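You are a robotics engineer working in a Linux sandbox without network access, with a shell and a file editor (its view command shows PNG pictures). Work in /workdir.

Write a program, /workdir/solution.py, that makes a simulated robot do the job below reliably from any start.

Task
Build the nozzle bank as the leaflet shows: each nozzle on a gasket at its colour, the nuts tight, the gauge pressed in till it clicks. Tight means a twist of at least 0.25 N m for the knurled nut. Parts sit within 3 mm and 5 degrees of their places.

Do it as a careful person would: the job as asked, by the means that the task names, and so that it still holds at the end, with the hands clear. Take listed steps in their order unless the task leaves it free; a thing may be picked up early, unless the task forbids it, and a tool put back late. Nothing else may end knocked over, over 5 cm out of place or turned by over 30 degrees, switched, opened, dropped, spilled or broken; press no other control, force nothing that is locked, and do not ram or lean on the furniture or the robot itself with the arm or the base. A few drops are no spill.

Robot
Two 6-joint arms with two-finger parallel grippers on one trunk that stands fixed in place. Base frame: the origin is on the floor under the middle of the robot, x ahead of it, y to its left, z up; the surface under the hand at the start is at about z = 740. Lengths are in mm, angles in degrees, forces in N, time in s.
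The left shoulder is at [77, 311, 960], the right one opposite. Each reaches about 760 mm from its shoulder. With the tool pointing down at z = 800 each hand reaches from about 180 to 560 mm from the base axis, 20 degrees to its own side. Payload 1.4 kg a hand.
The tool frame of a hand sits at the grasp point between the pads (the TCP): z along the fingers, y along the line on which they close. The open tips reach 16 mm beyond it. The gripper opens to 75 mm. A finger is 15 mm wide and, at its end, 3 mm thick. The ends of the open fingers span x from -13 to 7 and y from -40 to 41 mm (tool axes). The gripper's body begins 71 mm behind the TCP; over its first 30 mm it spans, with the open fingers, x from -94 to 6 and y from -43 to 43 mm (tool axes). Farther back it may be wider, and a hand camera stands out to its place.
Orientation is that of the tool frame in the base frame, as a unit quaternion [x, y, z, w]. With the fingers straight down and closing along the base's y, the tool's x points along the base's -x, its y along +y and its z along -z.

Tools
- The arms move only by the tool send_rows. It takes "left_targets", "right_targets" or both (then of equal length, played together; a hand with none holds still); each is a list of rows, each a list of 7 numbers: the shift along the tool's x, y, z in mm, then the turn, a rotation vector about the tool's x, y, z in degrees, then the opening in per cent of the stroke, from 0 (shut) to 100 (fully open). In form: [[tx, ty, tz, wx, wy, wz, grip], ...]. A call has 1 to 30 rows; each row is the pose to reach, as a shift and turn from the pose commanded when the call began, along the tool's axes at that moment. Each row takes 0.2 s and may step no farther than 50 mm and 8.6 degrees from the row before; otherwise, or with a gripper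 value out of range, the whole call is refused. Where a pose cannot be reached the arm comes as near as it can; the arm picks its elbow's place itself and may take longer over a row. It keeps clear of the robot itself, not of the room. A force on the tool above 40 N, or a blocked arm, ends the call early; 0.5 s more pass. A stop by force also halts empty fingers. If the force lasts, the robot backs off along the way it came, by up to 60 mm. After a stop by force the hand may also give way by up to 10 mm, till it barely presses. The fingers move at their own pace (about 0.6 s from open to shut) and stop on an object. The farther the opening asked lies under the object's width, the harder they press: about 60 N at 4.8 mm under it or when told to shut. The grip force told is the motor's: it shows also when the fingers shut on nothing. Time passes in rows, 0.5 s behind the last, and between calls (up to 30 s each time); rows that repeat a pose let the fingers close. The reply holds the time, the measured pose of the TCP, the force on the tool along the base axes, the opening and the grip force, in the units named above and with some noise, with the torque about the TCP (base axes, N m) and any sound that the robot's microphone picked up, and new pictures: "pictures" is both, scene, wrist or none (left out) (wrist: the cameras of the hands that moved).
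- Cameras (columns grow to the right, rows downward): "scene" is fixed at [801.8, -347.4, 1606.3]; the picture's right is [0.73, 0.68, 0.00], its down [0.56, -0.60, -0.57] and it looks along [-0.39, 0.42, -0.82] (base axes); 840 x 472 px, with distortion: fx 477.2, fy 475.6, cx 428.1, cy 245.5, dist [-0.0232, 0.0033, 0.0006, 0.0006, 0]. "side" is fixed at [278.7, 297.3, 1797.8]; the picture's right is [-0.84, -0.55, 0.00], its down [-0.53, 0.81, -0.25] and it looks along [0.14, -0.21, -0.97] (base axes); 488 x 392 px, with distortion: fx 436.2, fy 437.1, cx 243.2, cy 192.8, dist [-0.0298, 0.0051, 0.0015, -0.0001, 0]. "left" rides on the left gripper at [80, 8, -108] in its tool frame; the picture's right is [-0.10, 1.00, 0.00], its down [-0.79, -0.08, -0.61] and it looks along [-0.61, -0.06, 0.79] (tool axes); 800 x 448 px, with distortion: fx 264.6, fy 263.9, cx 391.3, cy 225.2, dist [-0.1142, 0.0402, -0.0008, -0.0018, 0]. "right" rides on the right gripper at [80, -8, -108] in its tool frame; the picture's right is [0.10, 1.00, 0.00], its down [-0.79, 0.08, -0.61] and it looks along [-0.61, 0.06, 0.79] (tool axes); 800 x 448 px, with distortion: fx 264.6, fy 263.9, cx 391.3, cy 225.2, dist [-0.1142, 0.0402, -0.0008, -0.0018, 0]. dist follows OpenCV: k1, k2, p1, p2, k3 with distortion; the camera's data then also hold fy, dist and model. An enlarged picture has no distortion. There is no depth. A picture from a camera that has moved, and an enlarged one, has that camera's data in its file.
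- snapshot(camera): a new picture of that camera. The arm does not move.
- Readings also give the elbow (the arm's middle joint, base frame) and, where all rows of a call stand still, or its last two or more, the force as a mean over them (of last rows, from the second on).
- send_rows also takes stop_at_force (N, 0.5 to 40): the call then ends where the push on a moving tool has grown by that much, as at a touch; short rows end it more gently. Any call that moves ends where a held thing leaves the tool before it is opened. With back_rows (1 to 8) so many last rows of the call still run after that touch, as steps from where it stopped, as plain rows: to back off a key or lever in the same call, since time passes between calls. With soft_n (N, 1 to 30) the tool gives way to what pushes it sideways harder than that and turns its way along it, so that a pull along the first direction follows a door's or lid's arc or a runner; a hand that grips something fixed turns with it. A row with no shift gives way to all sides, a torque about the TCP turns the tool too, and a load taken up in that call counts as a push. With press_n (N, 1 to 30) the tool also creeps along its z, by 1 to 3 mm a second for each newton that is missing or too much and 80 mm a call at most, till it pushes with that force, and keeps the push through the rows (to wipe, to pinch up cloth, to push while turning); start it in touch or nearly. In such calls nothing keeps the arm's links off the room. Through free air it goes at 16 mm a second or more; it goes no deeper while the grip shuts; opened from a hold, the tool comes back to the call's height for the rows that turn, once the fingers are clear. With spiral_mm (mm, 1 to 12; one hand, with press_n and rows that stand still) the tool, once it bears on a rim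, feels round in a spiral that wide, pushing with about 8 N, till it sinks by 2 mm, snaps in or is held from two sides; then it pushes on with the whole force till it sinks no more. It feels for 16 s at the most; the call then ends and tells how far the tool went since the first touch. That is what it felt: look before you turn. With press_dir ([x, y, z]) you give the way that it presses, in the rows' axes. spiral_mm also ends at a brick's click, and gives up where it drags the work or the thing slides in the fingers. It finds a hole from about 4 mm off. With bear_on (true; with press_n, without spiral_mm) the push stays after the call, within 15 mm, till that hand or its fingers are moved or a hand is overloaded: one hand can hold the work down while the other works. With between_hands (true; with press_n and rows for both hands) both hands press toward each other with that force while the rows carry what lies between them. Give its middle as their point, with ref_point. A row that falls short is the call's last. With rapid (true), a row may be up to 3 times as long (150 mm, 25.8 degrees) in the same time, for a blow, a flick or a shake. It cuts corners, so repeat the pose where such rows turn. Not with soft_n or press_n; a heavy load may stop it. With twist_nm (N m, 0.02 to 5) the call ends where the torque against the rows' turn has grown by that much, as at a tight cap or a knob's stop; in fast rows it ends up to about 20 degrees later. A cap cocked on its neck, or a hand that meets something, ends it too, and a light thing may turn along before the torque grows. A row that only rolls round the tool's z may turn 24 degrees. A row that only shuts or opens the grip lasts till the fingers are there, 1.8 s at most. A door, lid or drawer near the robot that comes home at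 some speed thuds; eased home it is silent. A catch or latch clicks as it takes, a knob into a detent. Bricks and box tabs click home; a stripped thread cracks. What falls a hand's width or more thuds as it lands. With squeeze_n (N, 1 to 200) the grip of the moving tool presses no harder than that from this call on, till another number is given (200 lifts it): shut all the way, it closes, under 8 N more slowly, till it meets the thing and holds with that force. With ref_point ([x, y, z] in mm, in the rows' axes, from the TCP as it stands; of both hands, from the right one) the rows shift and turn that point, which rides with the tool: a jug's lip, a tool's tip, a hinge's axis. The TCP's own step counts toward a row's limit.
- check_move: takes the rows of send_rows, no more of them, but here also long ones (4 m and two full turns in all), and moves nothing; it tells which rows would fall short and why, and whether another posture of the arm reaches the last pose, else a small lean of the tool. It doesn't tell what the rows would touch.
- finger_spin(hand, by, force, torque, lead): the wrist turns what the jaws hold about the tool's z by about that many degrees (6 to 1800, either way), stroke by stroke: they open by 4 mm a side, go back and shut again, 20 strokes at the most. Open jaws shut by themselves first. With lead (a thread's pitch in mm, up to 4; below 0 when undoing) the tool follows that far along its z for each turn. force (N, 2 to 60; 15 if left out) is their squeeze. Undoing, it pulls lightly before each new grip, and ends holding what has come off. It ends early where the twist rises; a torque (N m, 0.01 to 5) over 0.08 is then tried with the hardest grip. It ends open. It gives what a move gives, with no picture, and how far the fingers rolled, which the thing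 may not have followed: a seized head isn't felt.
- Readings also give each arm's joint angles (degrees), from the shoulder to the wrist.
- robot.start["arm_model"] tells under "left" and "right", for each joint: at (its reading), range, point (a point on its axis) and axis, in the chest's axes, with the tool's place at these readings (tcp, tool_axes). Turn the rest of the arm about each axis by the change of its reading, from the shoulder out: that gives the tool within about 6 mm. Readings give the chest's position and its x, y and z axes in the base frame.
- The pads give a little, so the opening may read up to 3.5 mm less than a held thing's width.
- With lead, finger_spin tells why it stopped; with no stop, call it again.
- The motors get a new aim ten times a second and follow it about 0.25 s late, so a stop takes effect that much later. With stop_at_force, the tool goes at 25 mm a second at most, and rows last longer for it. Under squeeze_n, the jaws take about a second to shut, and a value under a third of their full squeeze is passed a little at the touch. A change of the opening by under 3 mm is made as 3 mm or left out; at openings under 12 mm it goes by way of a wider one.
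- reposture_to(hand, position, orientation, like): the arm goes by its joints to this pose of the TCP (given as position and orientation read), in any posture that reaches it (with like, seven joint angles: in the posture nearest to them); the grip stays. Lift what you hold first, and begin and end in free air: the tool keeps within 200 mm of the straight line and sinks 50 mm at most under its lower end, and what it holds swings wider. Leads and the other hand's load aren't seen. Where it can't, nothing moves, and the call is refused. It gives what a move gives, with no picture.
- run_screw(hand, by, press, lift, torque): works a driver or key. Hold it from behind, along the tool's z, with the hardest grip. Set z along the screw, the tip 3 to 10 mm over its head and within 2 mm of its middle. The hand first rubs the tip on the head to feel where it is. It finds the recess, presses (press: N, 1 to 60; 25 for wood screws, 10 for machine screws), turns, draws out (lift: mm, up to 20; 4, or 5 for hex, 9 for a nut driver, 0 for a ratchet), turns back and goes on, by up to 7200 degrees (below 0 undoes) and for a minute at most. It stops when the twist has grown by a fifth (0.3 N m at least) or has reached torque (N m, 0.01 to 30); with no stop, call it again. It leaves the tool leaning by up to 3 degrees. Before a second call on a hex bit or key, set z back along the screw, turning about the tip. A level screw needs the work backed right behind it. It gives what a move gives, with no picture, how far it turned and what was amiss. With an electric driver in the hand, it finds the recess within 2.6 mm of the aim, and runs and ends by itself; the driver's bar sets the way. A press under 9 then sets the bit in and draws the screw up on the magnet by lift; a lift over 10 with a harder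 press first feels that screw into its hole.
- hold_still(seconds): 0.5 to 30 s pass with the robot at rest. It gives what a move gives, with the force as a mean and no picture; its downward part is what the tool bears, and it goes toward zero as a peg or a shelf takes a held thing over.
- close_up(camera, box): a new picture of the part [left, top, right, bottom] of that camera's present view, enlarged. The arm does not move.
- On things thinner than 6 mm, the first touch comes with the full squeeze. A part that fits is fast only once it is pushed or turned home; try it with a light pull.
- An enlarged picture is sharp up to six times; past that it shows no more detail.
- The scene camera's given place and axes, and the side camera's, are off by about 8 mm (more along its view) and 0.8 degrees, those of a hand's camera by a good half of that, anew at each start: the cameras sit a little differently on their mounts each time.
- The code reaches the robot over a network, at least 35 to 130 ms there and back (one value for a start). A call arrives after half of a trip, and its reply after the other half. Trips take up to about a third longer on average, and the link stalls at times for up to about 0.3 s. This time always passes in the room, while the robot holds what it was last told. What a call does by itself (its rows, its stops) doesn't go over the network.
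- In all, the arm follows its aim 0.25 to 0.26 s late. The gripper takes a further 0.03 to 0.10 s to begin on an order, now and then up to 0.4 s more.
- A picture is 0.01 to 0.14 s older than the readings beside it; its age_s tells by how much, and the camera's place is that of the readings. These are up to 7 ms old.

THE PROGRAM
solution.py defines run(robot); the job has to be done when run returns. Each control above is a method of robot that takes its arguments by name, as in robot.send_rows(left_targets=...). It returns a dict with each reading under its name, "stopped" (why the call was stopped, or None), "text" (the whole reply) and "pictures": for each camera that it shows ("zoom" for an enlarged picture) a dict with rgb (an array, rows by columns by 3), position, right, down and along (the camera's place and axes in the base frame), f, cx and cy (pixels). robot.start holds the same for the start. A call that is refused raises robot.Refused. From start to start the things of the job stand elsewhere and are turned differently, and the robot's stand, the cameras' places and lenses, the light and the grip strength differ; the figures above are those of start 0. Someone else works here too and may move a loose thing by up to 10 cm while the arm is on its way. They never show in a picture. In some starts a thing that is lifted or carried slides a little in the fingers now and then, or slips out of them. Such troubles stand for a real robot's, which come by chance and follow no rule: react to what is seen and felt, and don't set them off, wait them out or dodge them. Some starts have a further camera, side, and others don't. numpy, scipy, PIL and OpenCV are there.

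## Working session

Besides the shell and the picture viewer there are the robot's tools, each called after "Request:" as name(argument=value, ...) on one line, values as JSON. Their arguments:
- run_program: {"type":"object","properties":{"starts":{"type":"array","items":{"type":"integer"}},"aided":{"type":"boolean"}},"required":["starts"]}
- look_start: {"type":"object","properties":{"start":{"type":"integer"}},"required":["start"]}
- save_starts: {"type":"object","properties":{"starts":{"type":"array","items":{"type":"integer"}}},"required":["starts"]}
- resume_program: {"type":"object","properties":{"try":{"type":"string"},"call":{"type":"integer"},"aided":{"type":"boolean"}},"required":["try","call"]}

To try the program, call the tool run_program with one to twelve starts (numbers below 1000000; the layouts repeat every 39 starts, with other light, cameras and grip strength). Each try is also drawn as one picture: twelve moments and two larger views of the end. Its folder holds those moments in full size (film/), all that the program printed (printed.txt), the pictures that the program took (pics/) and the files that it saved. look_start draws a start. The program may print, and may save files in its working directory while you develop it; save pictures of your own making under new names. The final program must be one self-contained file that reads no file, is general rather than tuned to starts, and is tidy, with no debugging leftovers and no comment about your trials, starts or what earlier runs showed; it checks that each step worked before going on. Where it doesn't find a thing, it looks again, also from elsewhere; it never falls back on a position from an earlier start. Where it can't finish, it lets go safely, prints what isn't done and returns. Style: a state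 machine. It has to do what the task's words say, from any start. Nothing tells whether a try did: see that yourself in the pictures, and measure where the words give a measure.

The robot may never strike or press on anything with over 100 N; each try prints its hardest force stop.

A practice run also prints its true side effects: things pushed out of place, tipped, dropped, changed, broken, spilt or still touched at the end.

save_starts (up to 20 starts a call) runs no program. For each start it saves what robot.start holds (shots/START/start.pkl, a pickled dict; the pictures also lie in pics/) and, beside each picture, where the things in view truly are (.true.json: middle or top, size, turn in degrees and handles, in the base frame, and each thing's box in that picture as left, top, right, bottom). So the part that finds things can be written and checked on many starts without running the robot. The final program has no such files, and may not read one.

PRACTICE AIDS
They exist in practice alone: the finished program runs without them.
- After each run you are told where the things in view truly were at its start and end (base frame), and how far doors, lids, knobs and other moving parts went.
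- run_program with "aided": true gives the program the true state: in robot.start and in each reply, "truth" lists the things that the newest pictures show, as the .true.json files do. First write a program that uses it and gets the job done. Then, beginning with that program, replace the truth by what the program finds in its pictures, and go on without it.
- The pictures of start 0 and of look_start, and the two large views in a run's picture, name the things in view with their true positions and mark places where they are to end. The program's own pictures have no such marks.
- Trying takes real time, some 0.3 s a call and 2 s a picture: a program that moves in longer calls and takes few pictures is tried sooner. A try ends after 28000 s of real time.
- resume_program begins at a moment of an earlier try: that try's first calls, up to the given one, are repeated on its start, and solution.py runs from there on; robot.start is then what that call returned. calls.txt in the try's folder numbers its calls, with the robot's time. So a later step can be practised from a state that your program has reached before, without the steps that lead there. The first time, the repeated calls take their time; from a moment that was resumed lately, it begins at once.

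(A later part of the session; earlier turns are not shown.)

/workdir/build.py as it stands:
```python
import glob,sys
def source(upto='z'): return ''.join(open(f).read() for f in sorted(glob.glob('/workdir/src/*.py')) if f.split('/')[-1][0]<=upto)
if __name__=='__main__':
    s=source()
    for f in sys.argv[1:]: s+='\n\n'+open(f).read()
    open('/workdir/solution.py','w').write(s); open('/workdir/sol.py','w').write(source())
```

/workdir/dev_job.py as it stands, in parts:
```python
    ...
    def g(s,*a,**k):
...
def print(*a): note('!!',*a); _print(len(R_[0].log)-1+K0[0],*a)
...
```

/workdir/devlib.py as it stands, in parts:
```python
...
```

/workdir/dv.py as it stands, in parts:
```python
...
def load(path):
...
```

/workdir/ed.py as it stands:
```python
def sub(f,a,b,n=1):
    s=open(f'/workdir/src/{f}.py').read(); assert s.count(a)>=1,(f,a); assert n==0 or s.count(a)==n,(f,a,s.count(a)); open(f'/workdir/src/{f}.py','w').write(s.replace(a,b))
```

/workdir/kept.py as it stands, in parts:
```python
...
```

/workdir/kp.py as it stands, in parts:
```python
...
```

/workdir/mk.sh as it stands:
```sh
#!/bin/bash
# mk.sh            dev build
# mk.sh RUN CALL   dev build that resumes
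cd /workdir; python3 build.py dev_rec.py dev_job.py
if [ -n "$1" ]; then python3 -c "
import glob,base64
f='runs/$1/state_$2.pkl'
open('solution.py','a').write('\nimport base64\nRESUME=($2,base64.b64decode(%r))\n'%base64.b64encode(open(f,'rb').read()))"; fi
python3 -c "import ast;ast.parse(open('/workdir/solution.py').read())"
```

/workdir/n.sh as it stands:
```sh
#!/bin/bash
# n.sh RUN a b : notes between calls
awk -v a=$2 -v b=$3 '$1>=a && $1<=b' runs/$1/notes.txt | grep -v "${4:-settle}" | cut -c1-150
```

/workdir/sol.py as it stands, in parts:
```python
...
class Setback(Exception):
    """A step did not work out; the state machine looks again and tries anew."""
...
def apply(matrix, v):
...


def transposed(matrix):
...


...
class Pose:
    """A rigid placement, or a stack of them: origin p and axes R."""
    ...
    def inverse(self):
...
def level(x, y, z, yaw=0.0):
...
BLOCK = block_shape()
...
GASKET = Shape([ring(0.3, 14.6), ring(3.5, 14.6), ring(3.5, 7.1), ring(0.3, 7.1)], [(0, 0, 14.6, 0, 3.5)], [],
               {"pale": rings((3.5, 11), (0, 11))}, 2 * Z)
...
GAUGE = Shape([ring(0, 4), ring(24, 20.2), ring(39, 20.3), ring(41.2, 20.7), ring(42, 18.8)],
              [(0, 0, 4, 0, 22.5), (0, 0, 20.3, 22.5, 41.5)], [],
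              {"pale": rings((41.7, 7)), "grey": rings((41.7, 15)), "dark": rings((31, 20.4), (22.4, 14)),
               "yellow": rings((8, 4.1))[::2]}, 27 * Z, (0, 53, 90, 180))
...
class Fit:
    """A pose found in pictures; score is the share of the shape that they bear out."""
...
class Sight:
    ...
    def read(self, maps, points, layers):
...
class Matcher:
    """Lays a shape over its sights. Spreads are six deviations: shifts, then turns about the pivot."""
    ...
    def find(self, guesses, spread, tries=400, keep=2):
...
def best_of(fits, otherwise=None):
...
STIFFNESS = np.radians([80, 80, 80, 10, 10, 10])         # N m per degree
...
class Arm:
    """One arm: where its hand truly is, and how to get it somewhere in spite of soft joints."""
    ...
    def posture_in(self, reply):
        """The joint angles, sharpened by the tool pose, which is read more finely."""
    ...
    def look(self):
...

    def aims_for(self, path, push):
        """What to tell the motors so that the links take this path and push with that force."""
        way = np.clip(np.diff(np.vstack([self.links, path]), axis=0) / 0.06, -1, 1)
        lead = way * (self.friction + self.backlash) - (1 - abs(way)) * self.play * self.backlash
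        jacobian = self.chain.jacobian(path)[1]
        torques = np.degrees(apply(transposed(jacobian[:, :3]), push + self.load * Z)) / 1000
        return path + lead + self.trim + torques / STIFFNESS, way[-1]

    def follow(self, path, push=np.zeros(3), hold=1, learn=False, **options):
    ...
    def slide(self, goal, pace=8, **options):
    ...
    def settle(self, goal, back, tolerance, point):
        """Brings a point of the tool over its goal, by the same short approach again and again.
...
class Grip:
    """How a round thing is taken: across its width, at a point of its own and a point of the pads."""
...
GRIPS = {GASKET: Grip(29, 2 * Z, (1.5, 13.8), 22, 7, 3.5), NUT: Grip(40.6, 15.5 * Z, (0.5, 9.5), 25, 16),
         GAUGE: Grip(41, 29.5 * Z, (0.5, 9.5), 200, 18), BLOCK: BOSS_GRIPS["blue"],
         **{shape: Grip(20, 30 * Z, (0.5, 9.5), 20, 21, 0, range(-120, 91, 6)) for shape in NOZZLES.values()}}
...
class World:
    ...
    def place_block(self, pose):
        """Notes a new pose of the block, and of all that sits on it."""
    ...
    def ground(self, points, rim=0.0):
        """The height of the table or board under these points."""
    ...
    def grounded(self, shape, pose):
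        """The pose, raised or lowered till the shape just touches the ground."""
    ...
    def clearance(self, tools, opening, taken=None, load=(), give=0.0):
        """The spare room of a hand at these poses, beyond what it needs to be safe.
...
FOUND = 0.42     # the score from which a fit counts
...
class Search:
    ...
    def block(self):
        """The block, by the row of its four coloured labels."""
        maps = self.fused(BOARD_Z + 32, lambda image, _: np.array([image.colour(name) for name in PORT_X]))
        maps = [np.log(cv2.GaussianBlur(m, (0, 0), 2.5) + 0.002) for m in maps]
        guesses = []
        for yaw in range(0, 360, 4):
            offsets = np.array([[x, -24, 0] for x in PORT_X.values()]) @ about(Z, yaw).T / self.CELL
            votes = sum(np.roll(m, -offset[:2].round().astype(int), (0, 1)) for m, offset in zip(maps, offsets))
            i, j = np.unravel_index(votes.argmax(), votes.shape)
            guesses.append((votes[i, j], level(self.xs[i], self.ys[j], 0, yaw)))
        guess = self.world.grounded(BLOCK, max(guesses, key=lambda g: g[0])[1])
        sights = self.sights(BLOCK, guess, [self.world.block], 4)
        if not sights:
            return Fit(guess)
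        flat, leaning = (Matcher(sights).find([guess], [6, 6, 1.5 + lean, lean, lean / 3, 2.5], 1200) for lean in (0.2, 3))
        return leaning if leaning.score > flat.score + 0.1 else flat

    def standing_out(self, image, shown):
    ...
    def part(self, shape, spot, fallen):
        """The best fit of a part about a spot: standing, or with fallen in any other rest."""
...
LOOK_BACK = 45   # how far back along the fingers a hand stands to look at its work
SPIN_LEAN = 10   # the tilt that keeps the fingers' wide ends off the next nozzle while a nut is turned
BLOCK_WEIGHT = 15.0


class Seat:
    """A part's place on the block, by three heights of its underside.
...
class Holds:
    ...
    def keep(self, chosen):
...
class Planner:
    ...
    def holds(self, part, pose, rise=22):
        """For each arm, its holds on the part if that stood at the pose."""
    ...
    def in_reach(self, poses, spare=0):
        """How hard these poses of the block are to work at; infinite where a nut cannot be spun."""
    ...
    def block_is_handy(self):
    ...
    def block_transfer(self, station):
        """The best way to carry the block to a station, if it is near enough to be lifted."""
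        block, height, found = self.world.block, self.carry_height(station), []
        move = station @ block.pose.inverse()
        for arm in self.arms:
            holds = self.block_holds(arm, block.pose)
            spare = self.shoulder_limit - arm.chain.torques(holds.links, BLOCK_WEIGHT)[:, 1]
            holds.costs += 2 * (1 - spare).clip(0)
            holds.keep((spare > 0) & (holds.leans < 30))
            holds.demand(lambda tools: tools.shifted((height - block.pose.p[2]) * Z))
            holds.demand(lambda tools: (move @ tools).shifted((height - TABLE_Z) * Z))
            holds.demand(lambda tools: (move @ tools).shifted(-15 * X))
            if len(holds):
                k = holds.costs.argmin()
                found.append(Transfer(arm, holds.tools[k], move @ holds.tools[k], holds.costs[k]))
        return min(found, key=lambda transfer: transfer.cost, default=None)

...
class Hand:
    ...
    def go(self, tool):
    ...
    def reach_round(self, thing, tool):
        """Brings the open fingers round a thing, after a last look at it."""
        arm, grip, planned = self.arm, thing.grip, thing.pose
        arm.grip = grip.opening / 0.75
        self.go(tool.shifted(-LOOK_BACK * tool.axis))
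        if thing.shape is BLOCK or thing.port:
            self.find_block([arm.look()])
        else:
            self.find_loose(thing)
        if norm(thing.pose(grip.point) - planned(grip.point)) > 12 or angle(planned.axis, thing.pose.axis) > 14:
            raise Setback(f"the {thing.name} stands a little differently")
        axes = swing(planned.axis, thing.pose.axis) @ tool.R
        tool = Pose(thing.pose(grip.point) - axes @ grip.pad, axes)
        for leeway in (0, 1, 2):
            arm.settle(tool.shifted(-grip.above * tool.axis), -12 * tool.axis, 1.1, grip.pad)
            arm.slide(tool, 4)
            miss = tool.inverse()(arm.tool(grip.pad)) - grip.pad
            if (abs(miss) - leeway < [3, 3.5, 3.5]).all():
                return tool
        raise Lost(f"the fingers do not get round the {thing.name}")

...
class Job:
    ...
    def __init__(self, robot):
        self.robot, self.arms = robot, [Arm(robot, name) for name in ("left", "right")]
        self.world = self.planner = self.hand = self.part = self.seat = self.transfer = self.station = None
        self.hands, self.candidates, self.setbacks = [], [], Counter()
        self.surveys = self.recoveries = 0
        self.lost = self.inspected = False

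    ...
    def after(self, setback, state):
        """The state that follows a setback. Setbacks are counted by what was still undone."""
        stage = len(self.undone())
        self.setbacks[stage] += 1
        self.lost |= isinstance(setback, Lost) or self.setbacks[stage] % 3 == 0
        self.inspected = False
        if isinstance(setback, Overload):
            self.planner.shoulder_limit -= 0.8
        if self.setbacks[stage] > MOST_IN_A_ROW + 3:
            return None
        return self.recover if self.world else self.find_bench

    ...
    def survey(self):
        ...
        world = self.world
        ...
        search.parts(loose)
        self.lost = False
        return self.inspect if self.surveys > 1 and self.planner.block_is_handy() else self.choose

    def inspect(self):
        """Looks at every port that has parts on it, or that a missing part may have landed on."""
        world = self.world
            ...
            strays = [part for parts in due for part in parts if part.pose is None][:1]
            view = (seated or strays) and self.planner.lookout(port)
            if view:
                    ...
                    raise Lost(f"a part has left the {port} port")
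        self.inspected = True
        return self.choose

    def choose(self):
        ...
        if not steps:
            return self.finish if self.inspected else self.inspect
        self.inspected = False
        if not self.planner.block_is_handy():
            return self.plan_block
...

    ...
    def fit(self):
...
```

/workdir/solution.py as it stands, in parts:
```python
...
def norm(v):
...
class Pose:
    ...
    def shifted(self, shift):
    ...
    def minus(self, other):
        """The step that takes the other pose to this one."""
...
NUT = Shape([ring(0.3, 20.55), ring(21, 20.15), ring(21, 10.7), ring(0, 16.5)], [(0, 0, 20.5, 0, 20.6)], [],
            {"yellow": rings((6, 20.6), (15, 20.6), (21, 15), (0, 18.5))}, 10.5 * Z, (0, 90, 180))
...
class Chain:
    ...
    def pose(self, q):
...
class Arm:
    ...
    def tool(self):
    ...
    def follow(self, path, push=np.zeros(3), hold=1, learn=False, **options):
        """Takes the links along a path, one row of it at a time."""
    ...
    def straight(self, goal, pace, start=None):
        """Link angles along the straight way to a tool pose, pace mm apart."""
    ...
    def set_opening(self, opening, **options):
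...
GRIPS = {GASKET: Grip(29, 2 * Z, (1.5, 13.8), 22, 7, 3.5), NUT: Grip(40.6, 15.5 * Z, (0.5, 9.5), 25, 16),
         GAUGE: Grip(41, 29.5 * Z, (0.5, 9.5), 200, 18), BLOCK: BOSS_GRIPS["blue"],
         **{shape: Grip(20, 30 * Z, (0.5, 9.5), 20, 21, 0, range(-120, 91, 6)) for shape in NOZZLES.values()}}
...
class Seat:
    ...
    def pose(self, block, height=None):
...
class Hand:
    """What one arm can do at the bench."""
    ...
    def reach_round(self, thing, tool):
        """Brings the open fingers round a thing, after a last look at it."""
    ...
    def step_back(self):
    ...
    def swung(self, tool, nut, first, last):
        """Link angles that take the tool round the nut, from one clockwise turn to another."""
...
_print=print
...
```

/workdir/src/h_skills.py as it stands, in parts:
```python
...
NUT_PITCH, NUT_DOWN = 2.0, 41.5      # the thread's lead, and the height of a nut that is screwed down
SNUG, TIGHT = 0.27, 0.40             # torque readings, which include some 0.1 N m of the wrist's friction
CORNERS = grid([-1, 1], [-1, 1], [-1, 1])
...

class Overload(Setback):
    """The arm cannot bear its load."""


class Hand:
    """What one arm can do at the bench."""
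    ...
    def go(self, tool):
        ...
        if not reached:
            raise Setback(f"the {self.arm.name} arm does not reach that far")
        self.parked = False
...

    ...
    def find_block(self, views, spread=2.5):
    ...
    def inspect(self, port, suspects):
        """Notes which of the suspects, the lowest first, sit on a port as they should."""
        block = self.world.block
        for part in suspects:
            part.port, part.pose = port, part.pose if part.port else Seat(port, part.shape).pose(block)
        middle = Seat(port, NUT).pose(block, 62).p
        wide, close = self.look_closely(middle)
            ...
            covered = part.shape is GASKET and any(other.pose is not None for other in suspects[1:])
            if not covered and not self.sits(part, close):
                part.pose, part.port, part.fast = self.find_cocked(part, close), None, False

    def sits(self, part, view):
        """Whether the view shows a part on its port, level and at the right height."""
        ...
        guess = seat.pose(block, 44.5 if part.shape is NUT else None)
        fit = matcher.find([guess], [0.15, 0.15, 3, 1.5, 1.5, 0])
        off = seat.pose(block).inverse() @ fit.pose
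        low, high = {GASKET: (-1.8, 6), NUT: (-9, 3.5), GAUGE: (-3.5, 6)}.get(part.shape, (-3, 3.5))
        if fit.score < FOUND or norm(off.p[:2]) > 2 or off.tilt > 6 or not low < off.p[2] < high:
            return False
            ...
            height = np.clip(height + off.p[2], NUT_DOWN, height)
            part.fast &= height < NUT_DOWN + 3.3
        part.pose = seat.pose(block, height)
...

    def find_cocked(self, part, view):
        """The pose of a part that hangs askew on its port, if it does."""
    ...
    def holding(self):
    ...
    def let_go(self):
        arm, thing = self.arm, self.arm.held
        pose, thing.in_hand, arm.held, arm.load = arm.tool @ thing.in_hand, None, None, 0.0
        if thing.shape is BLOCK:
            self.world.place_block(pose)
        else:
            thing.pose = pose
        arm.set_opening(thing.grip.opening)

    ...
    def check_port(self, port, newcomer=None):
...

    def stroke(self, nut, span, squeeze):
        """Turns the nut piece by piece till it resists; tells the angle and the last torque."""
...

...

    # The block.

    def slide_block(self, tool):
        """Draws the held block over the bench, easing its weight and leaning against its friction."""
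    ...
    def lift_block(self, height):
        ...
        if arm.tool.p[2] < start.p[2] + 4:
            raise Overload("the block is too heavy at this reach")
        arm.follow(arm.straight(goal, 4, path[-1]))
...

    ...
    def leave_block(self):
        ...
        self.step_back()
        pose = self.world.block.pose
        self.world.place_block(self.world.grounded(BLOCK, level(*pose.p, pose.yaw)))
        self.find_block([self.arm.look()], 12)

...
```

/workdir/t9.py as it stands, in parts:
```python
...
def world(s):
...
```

```bash
cd /workdir && ./mk.sh 021_start13 427 && cat >> solution.py <<'E'

def _exp(self,nut,tool,span):
    arm=self.arm; tool=self.reach_round(nut,tool)
    def ny():
        p=np.array(arm.reply[arm.name+'_position']); return min((t for t in arm.reply['truth'] if 'nut' in t['name']),key=lambda t:norm(np.array(t['centre'])[:2]-p[:2]))['yaw']
    for sq in (45,200,200):
        arm.set_opening(0,squeeze_n=sq); start=arm.tool; out=[]; t0=0
        for t in np.arange(2,25,2):
            arm.follow(self.swung(start,nut,t0,t),-3*Z); t0=t
            out.append(f"{t}:{arm.reply[arm.name+'_moment'][2]:.2f}/{-(arm.tool.minus(start))[5]:.1f}/{ny():.0f}")
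        _print(sq,arm.reply[arm.name+'_finger_force'],arm.opening,' '.join(out),arm.heard,arm.tool(GRIPS[NUT].pad)-nut.pose(GRIPS[NUT].point))
        arm.follow([arm.links]*2); _print('relaxed',arm.reply[arm.name+'_moment'])
        arm.set_opening(GRIPS[NUT].opening)
        back = self.swung(tool.shifted(6 * Z), nut, 20, 0)
        arm.follow([*back, *arm.straight(tool, 3.5, back[-1])], learn=True)
    self.step_back(); raise ValueError('end')
Hand.tighten=_exp
E
```

```text
(no output)
```

Request:
resume_program(try="021_start13", call=427, aided=true)

```text
start 13: the program ran to its end; ended at 963 s after 54 calls; force stops 0; side effects: none; picture: runs/022_start13/film.png
truly, at the start (base frame, mm): manifold block middle [493.0, 96.0, 778.0], turned -90.0 degrees; white gasket middle [400.0, 273.0, 759.0], turned -90.0 degrees; yellow nozzle middle [442.0, 362.0, 769.0], turned 23.0 degrees; white gasket middle [400.0, 211.0, 759.0], turned -90.0 degrees; blue nozzle middle [214.0, 402.0, 761.0], turned -167.0 degrees; white gasket middle [400.0, 52.0, 759.0], turned -90.0 degrees; green nozzle middle [374.0, 341.0, 769.0], turned -179.0 degrees; white gasket middle [400.0, -10.0, 759.0], turned -90.0 degrees; red nozzle middle [422.0, 499.0, 752.0], turned 0.0 degrees; knurled nut middle [400.0, -147.0, 758.0], turned -90.0 degrees; knurled nut middle [211.0, -131.0, 750.0], turned -98.0 degrees; knurled nut middle [519.0, -132.0, 758.0], turned 114.0 degrees; knurled nut middle [472.0, -219.0, 758.0], turned -90.0 degrees; vacuum gauge middle [303.0, -114.0, 759.0], turned -121.0 degrees; nozzle bank board middle [518.0, 105.0, 754.0], turned -90.0 degrees
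truly, at the end (base frame, mm): manifold block middle [301.0, 129.0, 770.0], turned -91.0 degrees; white gasket middle [306.0, 222.0, 792.0], turned -92.0 degrees; yellow nozzle middle [306.0, 222.0, 815.0], turned 19.0 degrees; white gasket middle [306.0, 152.0, 792.0], turned -91.0 degrees; blue nozzle middle [306.0, 152.0, 815.0], turned 144.0 degrees; green nozzle middle [305.0, 82.0, 815.0], turned 176.0 degrees; red nozzle middle [304.0, 12.0, 815.0], turned -129.0 degrees; knurled nut middle [305.0, 82.0, 798.0], turned -99.0 degrees; knurled nut middle [305.0, 152.0, 792.0], turned -127.0 degrees; knurled nut middle [306.0, 222.0, 792.0], turned 136.0 degrees; knurled nut middle [304.0, 12.0, 798.0], turned -92.0 degrees; vacuum gauge middle [303.0, -114.0, 759.0], turned -121.0 degrees; nozzle bank board middle [518.0, 105.0, 754.0], turned -90.0 degrees; gas meter middle [190.0, -685.0, 940.0], turned 180.0 degrees; dust cap middle [255.0, -700.0, 1075.0], turned -180.0 degrees
45 42.2 39.8 2:0.32/0.2/-116 4:0.55/0.7/-116 6:0.65/2.2/-117 8:0.66/4.0/-117 10:0.64/6.5/-118 12:0.59/8.3/-118 14:0.50/10.8/-119 16:0.47/13.1/-119 18:0.32/16.2/-119 20:0.28/18.5/-119 22:0.47/19.0/-119 24:0.65/20.2/-119  [ 0.5 -1.6 -1.7]
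relaxed [0.04, 0.21, 0.06]
200 56.3 40.0 2:0.31/0.0/-119 4:0.60/0.3/-120 6:0.86/1.0/-120 8:1.02/2.1/-121 10:1.08/3.5/-122 12:1.04/5.6/-123 14:0.92/8.6/-123 16:0.84/11.0/-124 18:0.75/13.6/-124 20:0.60/16.0/-124 22:0.59/18.6/-124 24:0.41/21.2/-124  [ 1.5 -0.4 -1.2]
relaxed [0.14, 0.24, 0.05]
200 55.6 40.2 2:0.27/0.1/-124 4:0.49/1.1/-124 6:0.68/2.1/-125 8:0.81/3.2/-125 10:0.98/4.2/-125 12:1.06/5.6/-125 14:1.10/7.3/-126 16:1.03/9.5/-126 18:0.95/12.1/-127 20:0.83/14.8/-127 22:0.69/17.8/-127 24:0.68/19.5/-127  [ 0.6 -1.2  0.1]
relaxed [0.01, 0.08, 0.06]
Traceback (most recent call last):
  File "solution.py", line 2255, in run
    try: (_resume(robot) if 'RESUME' in globals() else Job(robot)).run()
         ~~~~~~~~~~~~~~~~~~~~~~~~~~~~~~~~~~~~~~~~~~~~~~~~~~~~~~~~~~~~~^^
  File "solution.py", line 1944, in run
    state = state()
  File "solution.py", line 2187, in g
    r=f(s,*a,**k)
  File "solution.py", line 2123, in tighten
    self.use(stroke[0]).tighten(self.part, *stroke[1:])
    ~~~~~~~~~~~~~~~~~~~~~~~~~~~^^^^^^^^^^^^^^^^^^^^^^^^
  File "solution.py", line 2276, in _exp
    self.step_back(); raise ValueError('end')
                      ^^^^^^^^^^^^^^^^^^^^^^^
ValueError: end
```

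```bash
cd /workdir && cat v/s1.txt v/s2.txt | python3 -c "
import sys,numpy as np,collections
D=collections.defaultdict(list)
for l in sys.stdin:
    w=l.split(); n=w[2] if w[2] in('nut','gasket','gauge') else 'nozzle'
    r=[float(w[i]) for i in (8,9,11,13,15,16,18,20)]+[float(w[4].split('>')[1])]
    if n=='nut': n+='_up' if r[2]>0.8 else '_down'
    if r[0]>0.3: D[n].append(r)
np.set_printoptions(precision=2,suppress=True,linewidth=200)
for k,v in D.items():
    v=np.array(v); print(k,len(v)); print(np.percentile(v,[0,5,50,95,100],axis=0))
"; ./n.sh 021_start1 745 860 'settle\|stroke\|shut' | head -50
```

```text
gasket 29
[[ 0.49  0.1  -1.1   0.    0.53  0.1  -1.8   0.    0.59]
 [ 0.53  0.1  -1.    0.    0.54  0.2  -1.3   0.    0.61]
 [ 0.63  0.3  -0.3   1.    0.64  0.6  -0.7   0.    0.68]
 [ 0.7   0.4   0.8   3.6   0.72  1.38  2.78  2.    0.72]
 [ 0.71  0.5   1.1   5.    0.73  1.7   3.3   3.    0.72]]
nozzle 154
[[ 0.42  0.1  -0.3   0.    0.43  0.   -0.1   0.    0.51]
 [ 0.5   0.1   0.2   0.    0.55  0.2   0.57  0.    0.58]
 [ 0.58  0.3   1.    1.    0.61  0.55  1.8   1.    0.67]
 [ 0.66  0.6   2.33  2.    0.67  1.1   2.7   2.    0.75]
 [ 0.7   1.    2.7   3.    0.71  1.3   3.2   2.    0.79]]
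nut_up 36
[[0.51 0.1  3.   1.   0.53 0.1  2.   1.   0.57]
 [0.53 0.1  3.2  1.   0.54 0.2  2.83 1.   0.58]
 [0.6  0.2  4.15 1.   0.63 0.6  5.1  1.   0.7 ]
 [0.67 0.4  5.05 2.   0.68 0.93 6.03 2.   0.73]
 [0.69 0.5  5.6  2.   0.7  1.4  6.1  2.   0.75]]
nut_down 73
[[ 0.5   0.   -3.    1.    0.51  0.1  -2.8   0.    0.51]
 [ 0.51  0.1  -2.64  1.    0.54  0.26 -2.3   1.    0.58]
 [ 0.58  0.3  -1.8   1.    0.64  0.7   0.1   1.    0.68]
 [ 0.69  0.5   0.14  2.    0.7   1.2   0.98  2.    0.76]
 [ 0.71  0.7   0.5   2.    0.71  1.6   1.3   3.    0.79]]
gauge 10
[[0.47 0.1  0.8  0.   0.53 1.1  1.4  1.   0.56]
 [0.48 0.1  1.34 0.   0.56 1.1  2.39 1.   0.56]
 [0.54 0.55 4.35 1.   0.62 1.6  5.9  1.   0.64]
 [0.6  0.95 5.47 2.   0.67 1.95 6.81 2.   0.73]
 [0.61 1.   5.7  2.   0.68 2.   6.9  2.   0.73]]
764   fit block 0.54 0.18 [ 0.6 -4.3  3.3  0.2  0.  -0.6]
764   fit nut 0.37 0.83 [-0.6 -0.1 -2.7 -1.7 -0.1 -0. ]
764   sits nut red False True
764   fit nut 0.66 0.77 [  0.5   2.6 -52.4   2.3  -0.7  -0. ]
764   fit red 0.26 0.99 [ 0.5 -0.3 -0.1 -0.9 -1.6  0. ]
764   sits red nozzle red False False
764   fit red 0.46 0.90 [ 0.2  3.5 -5.9  1.3  0.1  0. ]
764   fit gasket 0.04 1.00 [-0.  -0.   4.4 -1.9  0.6 -0. ]
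764   sits gasket red False False
764   fit gasket 0.10 0.99 [  4.7  -0.8   0.5  19.  -13.2   0.5]
764 !! Setback: the gasket does not sit on its place
764 RECOVER nut
766 SURVEY 
804   fit beam 0.50 0.77 [-2.7  1.1 -0.1  0.  -0.  -0.4]
804   fit block 0.46 0.55 [-1.6 -1.7  0.9 -0.1 -0.   1.6]
804   fit block 0.50 0.55 [-0.2 -1.3  0.9  0.  -2.5  1.5]
804   missing ['red nozzle'] [9, 9]
804 INSPECT nut
808   fit block 0.75 0.45 [ 0.1 -0.2 -0.6 -0.1  0.   0.1]
808   fit nut 0.58 0.83 [ 0.1  0.5 -2.4  0.4 -1.6 -0. ]
808   sits nut yellow True True
808   fit yellow 0.53 0.68 [ 0.1  0.2  0.8 -0.3 -1.1  0. ]
808   sits yellow nozzle yellow True False
811   fit block 0.75 0.44 [-1.   0.2 -0.1  0.  -0.1  0. ]
811   fit nut 0.65 0.82 [-0.2  0.2 -1.  -0.3 -1.2  0. ]
811   sits nut blue True True
811   fit blue 0.63 0.67 [ 0.1  0.4  1.4 -0.1 -0.5  0. ]
811   sits blue nozzle blue True False
815   fit block 0.76 0.43 [ 0.7  1.3  0.2  0.  -0.  -0. ]
815   fit nut 0.55 0.83 [ 0.1 -0.3 -2.2 -2.1 -1.1  0. ]
815   sits nut green True True
815   fit green 0.56 0.68 [-0.   0.4  0.7  0.  -1.   0. ]
815   sits green nozzle green True False
815 PICK nut
817   fit nut 0.60 1.00 [-0.1  2.3 -0.4  1.2  0.8  0. ]
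820   round right nut 2 [-0.1  0.5 -1.2]
824 !! Setback: the nut does not come up
824 RECOVER nut
826 SURVEY 
```

```bash
cd /workdir && cp -r src src_bak4 && python3 - <<'E'
from ed import sub
# --- tightening
sub('h_skills','SNUG, TIGHT = 0.27, 0.40 ','SNUG, TIGHT = 0.21, 0.50 ')
s=open('src/h_skills.py').read(); a=s.index('    def stroke('); b=s.index('    # The block.\n\n    def slide_block')
s=s[:a]+'''    def stroke(self, nut, ends, squeeze, limit):
        """Turns the nut to one angle after another; tells how far, and whether the twist passed the limit."""
        arm = self.arm
        arm.set_opening(0, squeeze_n=squeeze)
        if abs(arm.opening - GRIPS[NUT].width) > 3:
            raise Setback("the fingers have missed the nut")
        start, turned = arm.tool, 0.0
        for end in ends:
            arm.follow(self.swung(start, nut, turned, end), -3 * Z)
            turned, resists = end, arm.reply[f"{arm.name}_moment"][2] > limit
            if resists:
                break
        arm.follow([arm.links])
        arm.set_opening(GRIPS[NUT].opening)
        return turned, resists

    def tighten(self, nut, tool, span):
        """Runs a nut down stroke by stroke, then twists it tight in small steps with the hardest grip."""
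        arm, block, seat = self.arm, self.world.block, Seat(nut.port, NUT)
        tool, snug = self.reach_round(nut, tool), False
        for count in range(int(1500 / span) + 6):
            if snug:
                (turned, nut.fast), snug = self.stroke(nut, np.arange(3, 22, 1.5), 200, TIGHT), False
            else:
                turned, snug = self.stroke(nut, np.linspace(20, span, int(span / 55) + 2), 32, SNUG)
                snug |= count * span > 1250
            if nut.fast:
                break
            sunk = min(turned * NUT_PITCH / 360, (nut.pose.p - seat.pose(block, NUT_DOWN).p)[2])
            nut.pose, tool = nut.pose.shifted(-sunk * Z), tool.shifted(-sunk * Z)
            back = self.swung(tool.shifted(6 * Z), nut, turned, 0)
            arm.follow([*back, *arm.straight(tool, 3.5, back[-1])], learn=True)
        self.step_back()
        self.check_port(nut.port)
        if not nut.fast:
            raise Setback("the nut has not come tight")

'''+s[b:]
open('src/h_skills.py','w').write(s)
# --- inspection
sub('h_skills','''        """Notes which of the suspects, the lowest first, sit on a port as they should."""
''','''        """Notes which of the suspects, the lowest first, sit on a port as they should.

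        What lies under a part that is fast cannot have moved; what lies over a gap has to come off.
        """
''')
sub('h_skills','''            if not covered and not self.sits(part, close):
                part.pose, part.port, part.fast = self.find_cocked(part, close), None, False
''','''            if not covered and not self.sits(part, close) and not suspects[-1].fast:
                part.pose, part.port = self.find_cocked(part, close), None
        for lower, upper in zip(suspects, suspects[1:]):
            upper.port = lower.port and upper.port
''')
sub('h_skills','[0.15, 0.15, 3, 1.5, 1.5, 0]','[0.25, 0.25, 3, 1.5, 1.5, 0]')
sub('h_skills','''{GASKET: (-1.8, 6), NUT: (-9, 3.5), GAUGE: (-3.5, 6)}.get(part.shape, (-3, 3.5))
        if fit.score < FOUND or norm(off.p[:2]) > 2 or''','''{GASKET: (-1.8, 6), NUT: (-9, 5), GAUGE: (-4, 6)}.get(part.shape, (-3, 4.5))
        if fit.score < FOUND - 0.04 or norm(off.p[:2]) > 2.2 or''')
sub('h_skills','part.fast &= height < NUT_DOWN + 3.3','part.fast &= height < NUT_DOWN + 4.7')
# --- letting go
sub('h_skills','''        pose, thing.in_hand, arm.held, arm.load = arm.tool @ thing.in_hand, None, None, 0.0
        if thing.shape is BLOCK:
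            self.world.place_block(pose)
        else:
            thing.pose = pose
''','''        pose = arm.tool @ thing.in_hand
        if thing.shape is BLOCK:
            self.world.place_block(self.world.grounded(BLOCK, level(*pose.p, pose.yaw)))
        else:
            thing.pose = pose if self.holding() else None
        thing.in_hand, arm.held, arm.load = None, None, 0.0
''')
sub('h_skills','''        pose = self.world.block.pose
        self.world.place_block(self.world.grounded(BLOCK, level(*pose.p, pose.yaw)))
        self.find_block([self.arm.look()], 12)''','''        self.find_block([self.arm.look()], 12)''')
sub('h_skills','''class Overload(Setback):
    """The arm cannot bear its load."""


''','')
sub('h_skills','raise Overload(','raise Setback(')
sub('i_job','''        if isinstance(setback, Overload):''','''        if state == self.fetch_block and self.hand.holding():''')
# --- no last inspection
sub('i_job','        self.lost = self.inspected = False','        self.lost = False')
sub('i_job','''% 3 == 0
        self.inspected = False
''','''% 3 == 0
''')
sub('i_job','''        self.inspected = True
''','')
sub('i_job','''            return self.finish if self.inspected else self.inspect
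        self.inspected = False
        if not self.planner.block_is_handy():''','''            return self.finish
        if not self.planner.block_is_handy():''')
sub('i_job','''"""Looks at every port that has parts on it, or''','''"""Looks at every port that has loose parts on it, or''')
sub('i_job','''            view = (seated or strays) and self.planner''','''            view = (seated or strays) and not any(part.fast for part in seated) and self.planner''')
sub('g_plan','''        pose = self.world.block.pose
        return pose.tilt < 2 and np.isfinite(self.in_reach(pose))''','''        pose, built_on = self.world.block.pose, any(nozzle.port for nozzle in self.world.nozzles)
        return built_on or pose.tilt < 2 and np.isfinite(self.in_reach(pose))''')
# --- the block in a survey
sub('f_search','''        """The block, by the row of its four coloured labels."""''','''        """The block: by the row of its four coloured labels, or about where it was."""''')
sub('f_search','''        guess = self.world.grounded(BLOCK, max(guesses, key=lambda g: g[0])[1])
        sights = self.sights(BLOCK, guess, [self.world.block], 4)
        if not sights:
            return Fit(guess)
        flat, leaning = (Matcher(sights).find([guess], [6, 6, 1.5 + lean, lean, lean / 3, 2.5], 1200) for lean in (0.2, 3))
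        return leaning if leaning.score > flat.score + 0.1 else flat
''','''        guesses = [self.world.grounded(BLOCK, max(guesses, key=lambda g: g[0])[1]), self.world.block.pose]
        return best_of(self.block_about(guess) for guess in guesses if guess is not None)

    def block_about(self, guess):
        """The block lying flat, or leaning where it lies half on the board."""
        sights = self.sights(BLOCK, guess, [self.world.block], 4)
        if not sights:
            return Fit(guess)
        flat, leaning = (Matcher(sights).find([guess], [6, 6, 1.5 + lean, lean, lean / 3, 2.5], 1200) for lean in (0.2, 3))
        astride = np.ptp(self.world.ground(flat.pose(BLOCK.hull), 5)) > 0
        return leaning if astride and leaning.score > flat.score + 0.1 else flat
''')
sub('e_world','GAUGE: Grip(41, 29.5 * Z, (0.5, 9.5), 200, 18)','GAUGE: Grip(41, 30 * Z, (0.5, 9.5), 200, 19)')
# --- sag limit of a lift
sub('d_arm','''        jacobian = self.chain.jacobian(path)[1]
        torques = np.degrees(apply(transposed(jacobian[:, :3]), push + self.load * Z)) / 1000
        return path + lead + self.trim + torques / STIFFNESS, way[-1]
''','''        return path + lead + self.trim + self.wind_up(path, push + self.load * Z), way[-1]
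''')
sub('d_arm','''    def aims_for(self, path, push):''','''    def wind_up(self, postures, force):
        """How far each motor must lead its link for the tool to exert a force."""
        jacobian = self.chain.jacobian(postures)[1]
        return np.degrees(apply(transposed(jacobian[:, :3]), force)) / 1000 / STIFFNESS

    def aims_for(self, path, push):''')
E
cat > t37.py <<'E'
from devlib import *
import os
for run,k,name in (('020_start3',57,'right'),('020_start3',69,'right'),('021_start0',62,'left'),('021_start11',81,'left'),('021_start11',94,'left'),('021_start17',176,'left'),('021_start4',75,'left'),('021_start20',173,'left')):
    L=pickle.load(open(f'runs/{run}/log.pkl','rb')); a=Arm(type('R',(),dict(start=L[0]))(),name); q=a.posture_in(L[k])[None]
    w=a.wind_up(q,15*Z); d=a.chain.pose(q+w).minus(a.chain.pose(q))[0]; print(run,k,w[0],w[0,1:4].sum().round(1),norm(d[:3]).round(),norm(d[3:]).round(1),(L[k+1]['stopped'] or '')[26:60])
E
python3 t37.py
```

```text
020_start3 57 [ 0.   -5.45 -3.47 -8.8  -2.31  0.2 ] -17.7 111.0 17.8 and): the arm was blocked; the com
020_start3 69 [ 0.   -5.34 -3.22 -5.54 -1.06  0.18] -14.1 91.0 14.1 
021_start0 62 [ 0.   -5.48 -3.28 -5.97 -1.29  0.11] -14.7 96.0 14.8 
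021_start11 81 [ 0.   -5.52 -3.42 -7.48  0.14  0.12] -16.4 105.0 16.4 nd): the arm was blocked; the comm
021_start11 94 [ 0.   -5.46 -3.4  -7.42  0.12  0.13] -16.3 104.0 16.3 nd): the held thing left the tool;
021_start17 176 [ 0.   -5.45 -3.15 -4.52 -1.5  -0.1 ] -13.1 88.0 13.2 
021_start4 75 [ 0.   -5.39 -3.15 -4.93  1.12 -0.15] -13.5 89.0 13.5 
021_start20 173 [ 0.   -5.45 -3.19 -5.03 -1.79 -0.11] -13.7 91.0 13.8 
```

```bash
cd /workdir && python3 - <<'E'
from ed import sub
sub('g_plan','''            holds.keep((spare > 0) & (holds.leans < 30))''','''            droop = abs(arm.wind_up(holds.links, BLOCK_WEIGHT * Z)[:, 1:4].sum(1))
            holds.keep((spare > 0) & (droop < MOST_DROOP))''')
sub('g_plan','''BLOCK_WEIGHT = 15.0
''','''BLOCK_WEIGHT = 15.0
MOST_DROOP = 15  # degrees that a load may bend the arm before the robot takes it for blocked
''')
sub('h_skills','''        arm.grip = grip.opening / 0.75
        self.go(tool.shifted(-LOOK_BACK * tool.axis))
''','''        way_in = tool.shifted(-np.outer([0, 0.3, 0.6, 1], LOOK_BACK * tool.axis))
        roomy = self.world.clearance(way_in, grip.opening + 12, thing, give=grip.give).min() > 3
        arm.grip = (grip.opening + 12 * roomy) / 0.75
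        self.go(way_in[-1])
''')
sub('h_skills','''        tool = Pose(thing.pose(grip.point) - axes @ grip.pad, axes)
        for leeway in (0, 1, 2):
            arm.settle(tool.shifted(-grip.above * tool.axis), -12 * tool.axis, 1.1, grip.pad)
            arm.slide(tool, 4)
            miss = tool.inverse()(arm.tool(grip.pad)) - grip.pad
            if (abs(miss) - leeway < [3, 3.5, 3.5]).all():
                return tool
''','''        tool = aim = Pose(thing.pose(grip.point) - axes @ grip.pad, axes)
        for leeway in (0, 1, 2):
            arm.settle(tool.shifted(-grip.above * tool.axis), -12 * tool.axis, 1.1, grip.pad)
            arm.slide(aim, 4)
            miss = tool(grip.pad) - arm.tool(grip.pad)
            if (abs(miss @ axes) - leeway < [3, 3.5, 3.5]).all():
                return tool
            aim = aim.shifted(np.clip(0.6 * miss, -3, 3))
''')
E
cat t21.py; ./n.sh 021_start0 128 175 zz; ./n.sh 021_start17 205 250 zz; ./n.sh 021_start4 150 172 zz
```

```text
from t9 import *
for s in map(int,sys.argv[1:]):
    W,A=world(s); j=Job.__new__(Job); j.world=W; j.arms=A; j.planner=Planner(W,A); out=[]; t0=time.time()
    for n in range(6):
        try: st=j.plan_block().__name__
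        except Lost: out.append('LOST'); break
        t=j.transfer
        if st=='pick': out.append(f'move {j.part.name} {desc(t)}'); stage(W,j.part,t); continue
        q=t.arm.solve(t.take)[0]
        out.append(f"{st} {t.port} {desc(t)} tau {t.arm.chain.torques(q,15)[1]:.1f} el {q[2]:.0f} by {j.station.minus(W.block.pose)[[0,1,5]].round()}"); W.block.pose=j.station
        if st=='fetch_block': break
    print(s,' | '.join(out),f'{time.time()-t0:.0f}s',flush=True)
129   settle [-0.4  0.7  0.1  0.1 -0.1 -0.1]
132   insert green False [-0.  -0.2  7.6]
136   fit gasket 0.66 1.00 [-0.1 -0.  -0.3 -0.1 -2.8 -0.1]
136   fit block 0.72 0.87 [ 0.1 -0.9 -0.2 -0.1  0.  -0.1]
137   settle [ 0.4  0.1  0.9 -0.1 -0.1  0.2]
140   insert green False [ 0.4 -0.1  8.3]
144   fit gasket 0.68 1.00 [-0.   0.  -0.   0.1 -0.3  0. ]
144   fit block 0.73 0.87 [-0.2  0.1  0.4  0.   0.  -0.1]
147   settle [-0.4 -0.1 -1.2 -0.2  0.1  0. ]
150   insert green False [-0.5  0.6  8.3]
151 !! Setback: the gasket does not go on
151 RECOVER gasket
155   fit gasket 0.36 1.00 [-0.4 -0.2  1.2 -0.4 -0.7 -0.1]
159   fit gasket 0.71 1.00 [-1.4  0.5 -0.5 -0.4  0.  -0. ]
161 PICK gasket
163   fit gasket 0.69 1.00 [-0.7  1.3  1.8 -0.3 -1.9 -0. ]
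165   settle [-0.2  1.2 -0.5 -0.1  0.   0.1]
166   round right gasket 0 [-0.7  0.6 -1.2]
167   shut 27.6 17.5
168 FIT gasket
171   fit gasket 0.61 1.00 [-1.1  0.3 -1.3  3.6 -1.4  0. ]
171   fit block 0.71 0.88 [ 0.8  0.2 -0.4  0.  -0.   0.1]
172   settle [-0.3  0.1  0.9 -0.1 -0.1  0. ]
173   insert green True [-0.8  1.   4.8]
205   fit gasket 0.65 1.00 [-0.3 -0.1  0.4  1.2 -0.4  0. ]
205   fit block 0.69 0.84 [-0.8 -0.6  0.5  0.  -0.2 -0.2]
208   settle [ 0.3  0.6  0.2  0.  -0.1  0.1]
211   insert yellow False [ 1.1 -0.5  9.1]
215   fit gasket 0.64 1.00 [ 0.2  0.1 -0.2 -0.1  0.4 -0.2]
215   fit block 0.68 0.84 [-0.2  1.  -0.   0.1  0.   0.1]
220   settle [ 0.2  0.7 -0.4  0.1 -0.  -0.1]
223   insert yellow False [1.3 0.1 8.9]
224 !! Setback: the gasket does not go on
224 RECOVER gasket
228   fit gasket 0.55 1.00 [ 0.1 -0.4  0.5 -1.4 -0.4  0.3]
232   fit gasket 0.72 1.00 [-2.   3.  -0.9  0.2 -0.5 -0. ]
234 PICK gasket
236   fit gasket 0.70 1.00 [ 1.5  0.1 -1.2 -0.1 -0.3 -0. ]
241   settle [-0.5  0.4  0.4  0.1  0.2  0.1]
242   round left gasket 0 [-0.1 -0.   0.9]
243   shut 27.9 20.4
244 FIT gasket
247   fit gasket 0.62 1.00 [-1.2  0.1  1.3 -0.5 -0.2 -0.1]
247   fit block 0.66 0.94 [ 1.6 -0.3 -0.6 -0.2 -0.1  0. ]
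250   settle [ 0.2  0.2 -1.1  0.  -0.1  0.2]
152   fit block 0.70 0.90 [-0.8 -0.5  0.2 -0.1  0.1 -0.1]
152   fit gasket 0.60 0.92 [ 0.1 -0.  -0.9  0.1  0.8  0. ]
152   sits gasket green True False
152 PICK gasket
154   fit gasket 0.71 1.00 [ 0.2  0.4  1.5 -1.6 -1.8  0. ]
155   settle [ 0.2  1.1  0.3 -0.2  0.2  0.2]
156   round right gasket 0 [-0.5 -0.9 -0.3]
157   shut 28.0 21.4
158 FIT gasket
161   fit gasket 0.46 1.00 [-0.5  0.4 -0.9 -8.3 -0.4 -0. ]
161   fit block 0.70 0.83 [ 0.3  1.1 -0.8  0.1 -0.1  0.3]
164   settle [ 0.1 -0.3 -1.3 -0.1  0.1  0.2]
165   insert red True [-0.2  0.   6.3]
169   fit block 0.70 0.85 [ 0.1 -1.2  0.5 -0.1  0.1 -0.2]
169   fit gasket 0.23 0.65 [-0.1 -0.3 -3.2 -0.5 -1.7 -0. ]
169   sits gasket red False False
169   fit gasket 0.67 1.00 [ -1.1   1.5  -0.9  -9.5 -21.    1.2]
169 !! Setback: the gasket does not sit on its place
169 RECOVER gasket
171 PICK gasket
```

```bash
cd /workdir && ./n.sh 021_start0 112 129 zz;  ./n.sh 021_start17 186 205 zz; ./n.sh 021_start17 290 330 zz; python3 kp.py 021_start0:128,136,171 021_start17:197,205,247 021_start4:161,169
```

```text
120   settle [-2.1 -0.2 -0.6 -0.2  0.2  0. ]
121   round right gasket 0 [-1.1 -1.6  0.4]
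122   shut 27.6 18.5
123 FIT gasket
126   fit gasket 0.66 1.00 [ 1.   0.3 -1.3  2.2 -0.3  0.1]
126   fit block 0.72 0.86 [ 0.6  2.2 -1.3  0.2 -0.1  0.1]
129   settle [-0.4  0.7  0.1  0.1 -0.1 -0.1]
186   fit block 0.66 0.76 [ 3.8 -4.9 -1.7 -0.2 -0.1  0.2]
186   left block [309.1 -13.6 738.3] -90
186 PICK gasket
188   fit gasket 0.70 1.00 [ 0.1  0.7  2.4 -0.  -2.7 -0. ]
190   settle [-0.5  0.9 -0.8  0.   0.2  0. ]
191   round left gasket 0 [-0.4  0.5 -0. ]
192   shut 28.2 20.0
193 FIT gasket
196   fit gasket 0.64 1.00 [-0.3 -0.1 -1.9  4.9 -0.8  0.7]
196   fit block 0.66 0.92 [ 1.4 -0.2  0.5  0.  -0.2 -0. ]
198   settle [-0.   0.  -1.2  0.1 -0.1 -0. ]
201   insert yellow False [-0.2 -0.2  9.7]
205   fit gasket 0.65 1.00 [-0.3 -0.1  0.4  1.2 -0.4  0. ]
205   fit block 0.69 0.84 [-0.8 -0.6  0.5  0.  -0.2 -0.2]
290   settle [ 0.4  0.8  1.8 -0.1  0.   0.2]
298   settle [-0.8  0.8  0.1 -0.1  0.   0.4]
299   round right gasket 6 [ 0.6 -0.1  0.5]
300   shut 27.3 19.4
301 FIT gasket
304   fit gasket 0.67 1.00 [ 1.4  0.5 -2.7 -6.8 -0.1 -1.5]
304   fit block 0.71 0.84 [-0.3  1.3  0.5  0.1  0.2  0. ]
306   settle [-0.4  0.4  0.1 -0.  -0.1  0.1]
309   insert green False [-0.5  1.   9.1]
313   fit gasket 0.62 1.00 [ 0.   0.1 -0.1 -1.7 -0.3 -0.2]
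313   fit block 0.72 0.86 [-1.2 -0.1  0.2  0.   0.2  0.1]
315   settle [-0.3  0.3 -1.3 -0.2  0.   0.2]
318   insert green False [-0.6  0.1  9.6]
322   fit gasket 0.64 1.00 [ 0.2  0.  -0.3 -0.3  0.9 -0.2]
322   fit block 0.71 0.87 [ 0.4 -0.3 -0.2 -0.1  0.   0. ]
324   settle [ 0.6  0.2  0.6  0.1 -0.2 -0.1]
327   insert green False [-0.6 -0.3 10.2]
328 !! Setback: the gasket does not go on
328 RECOVER gasket
```

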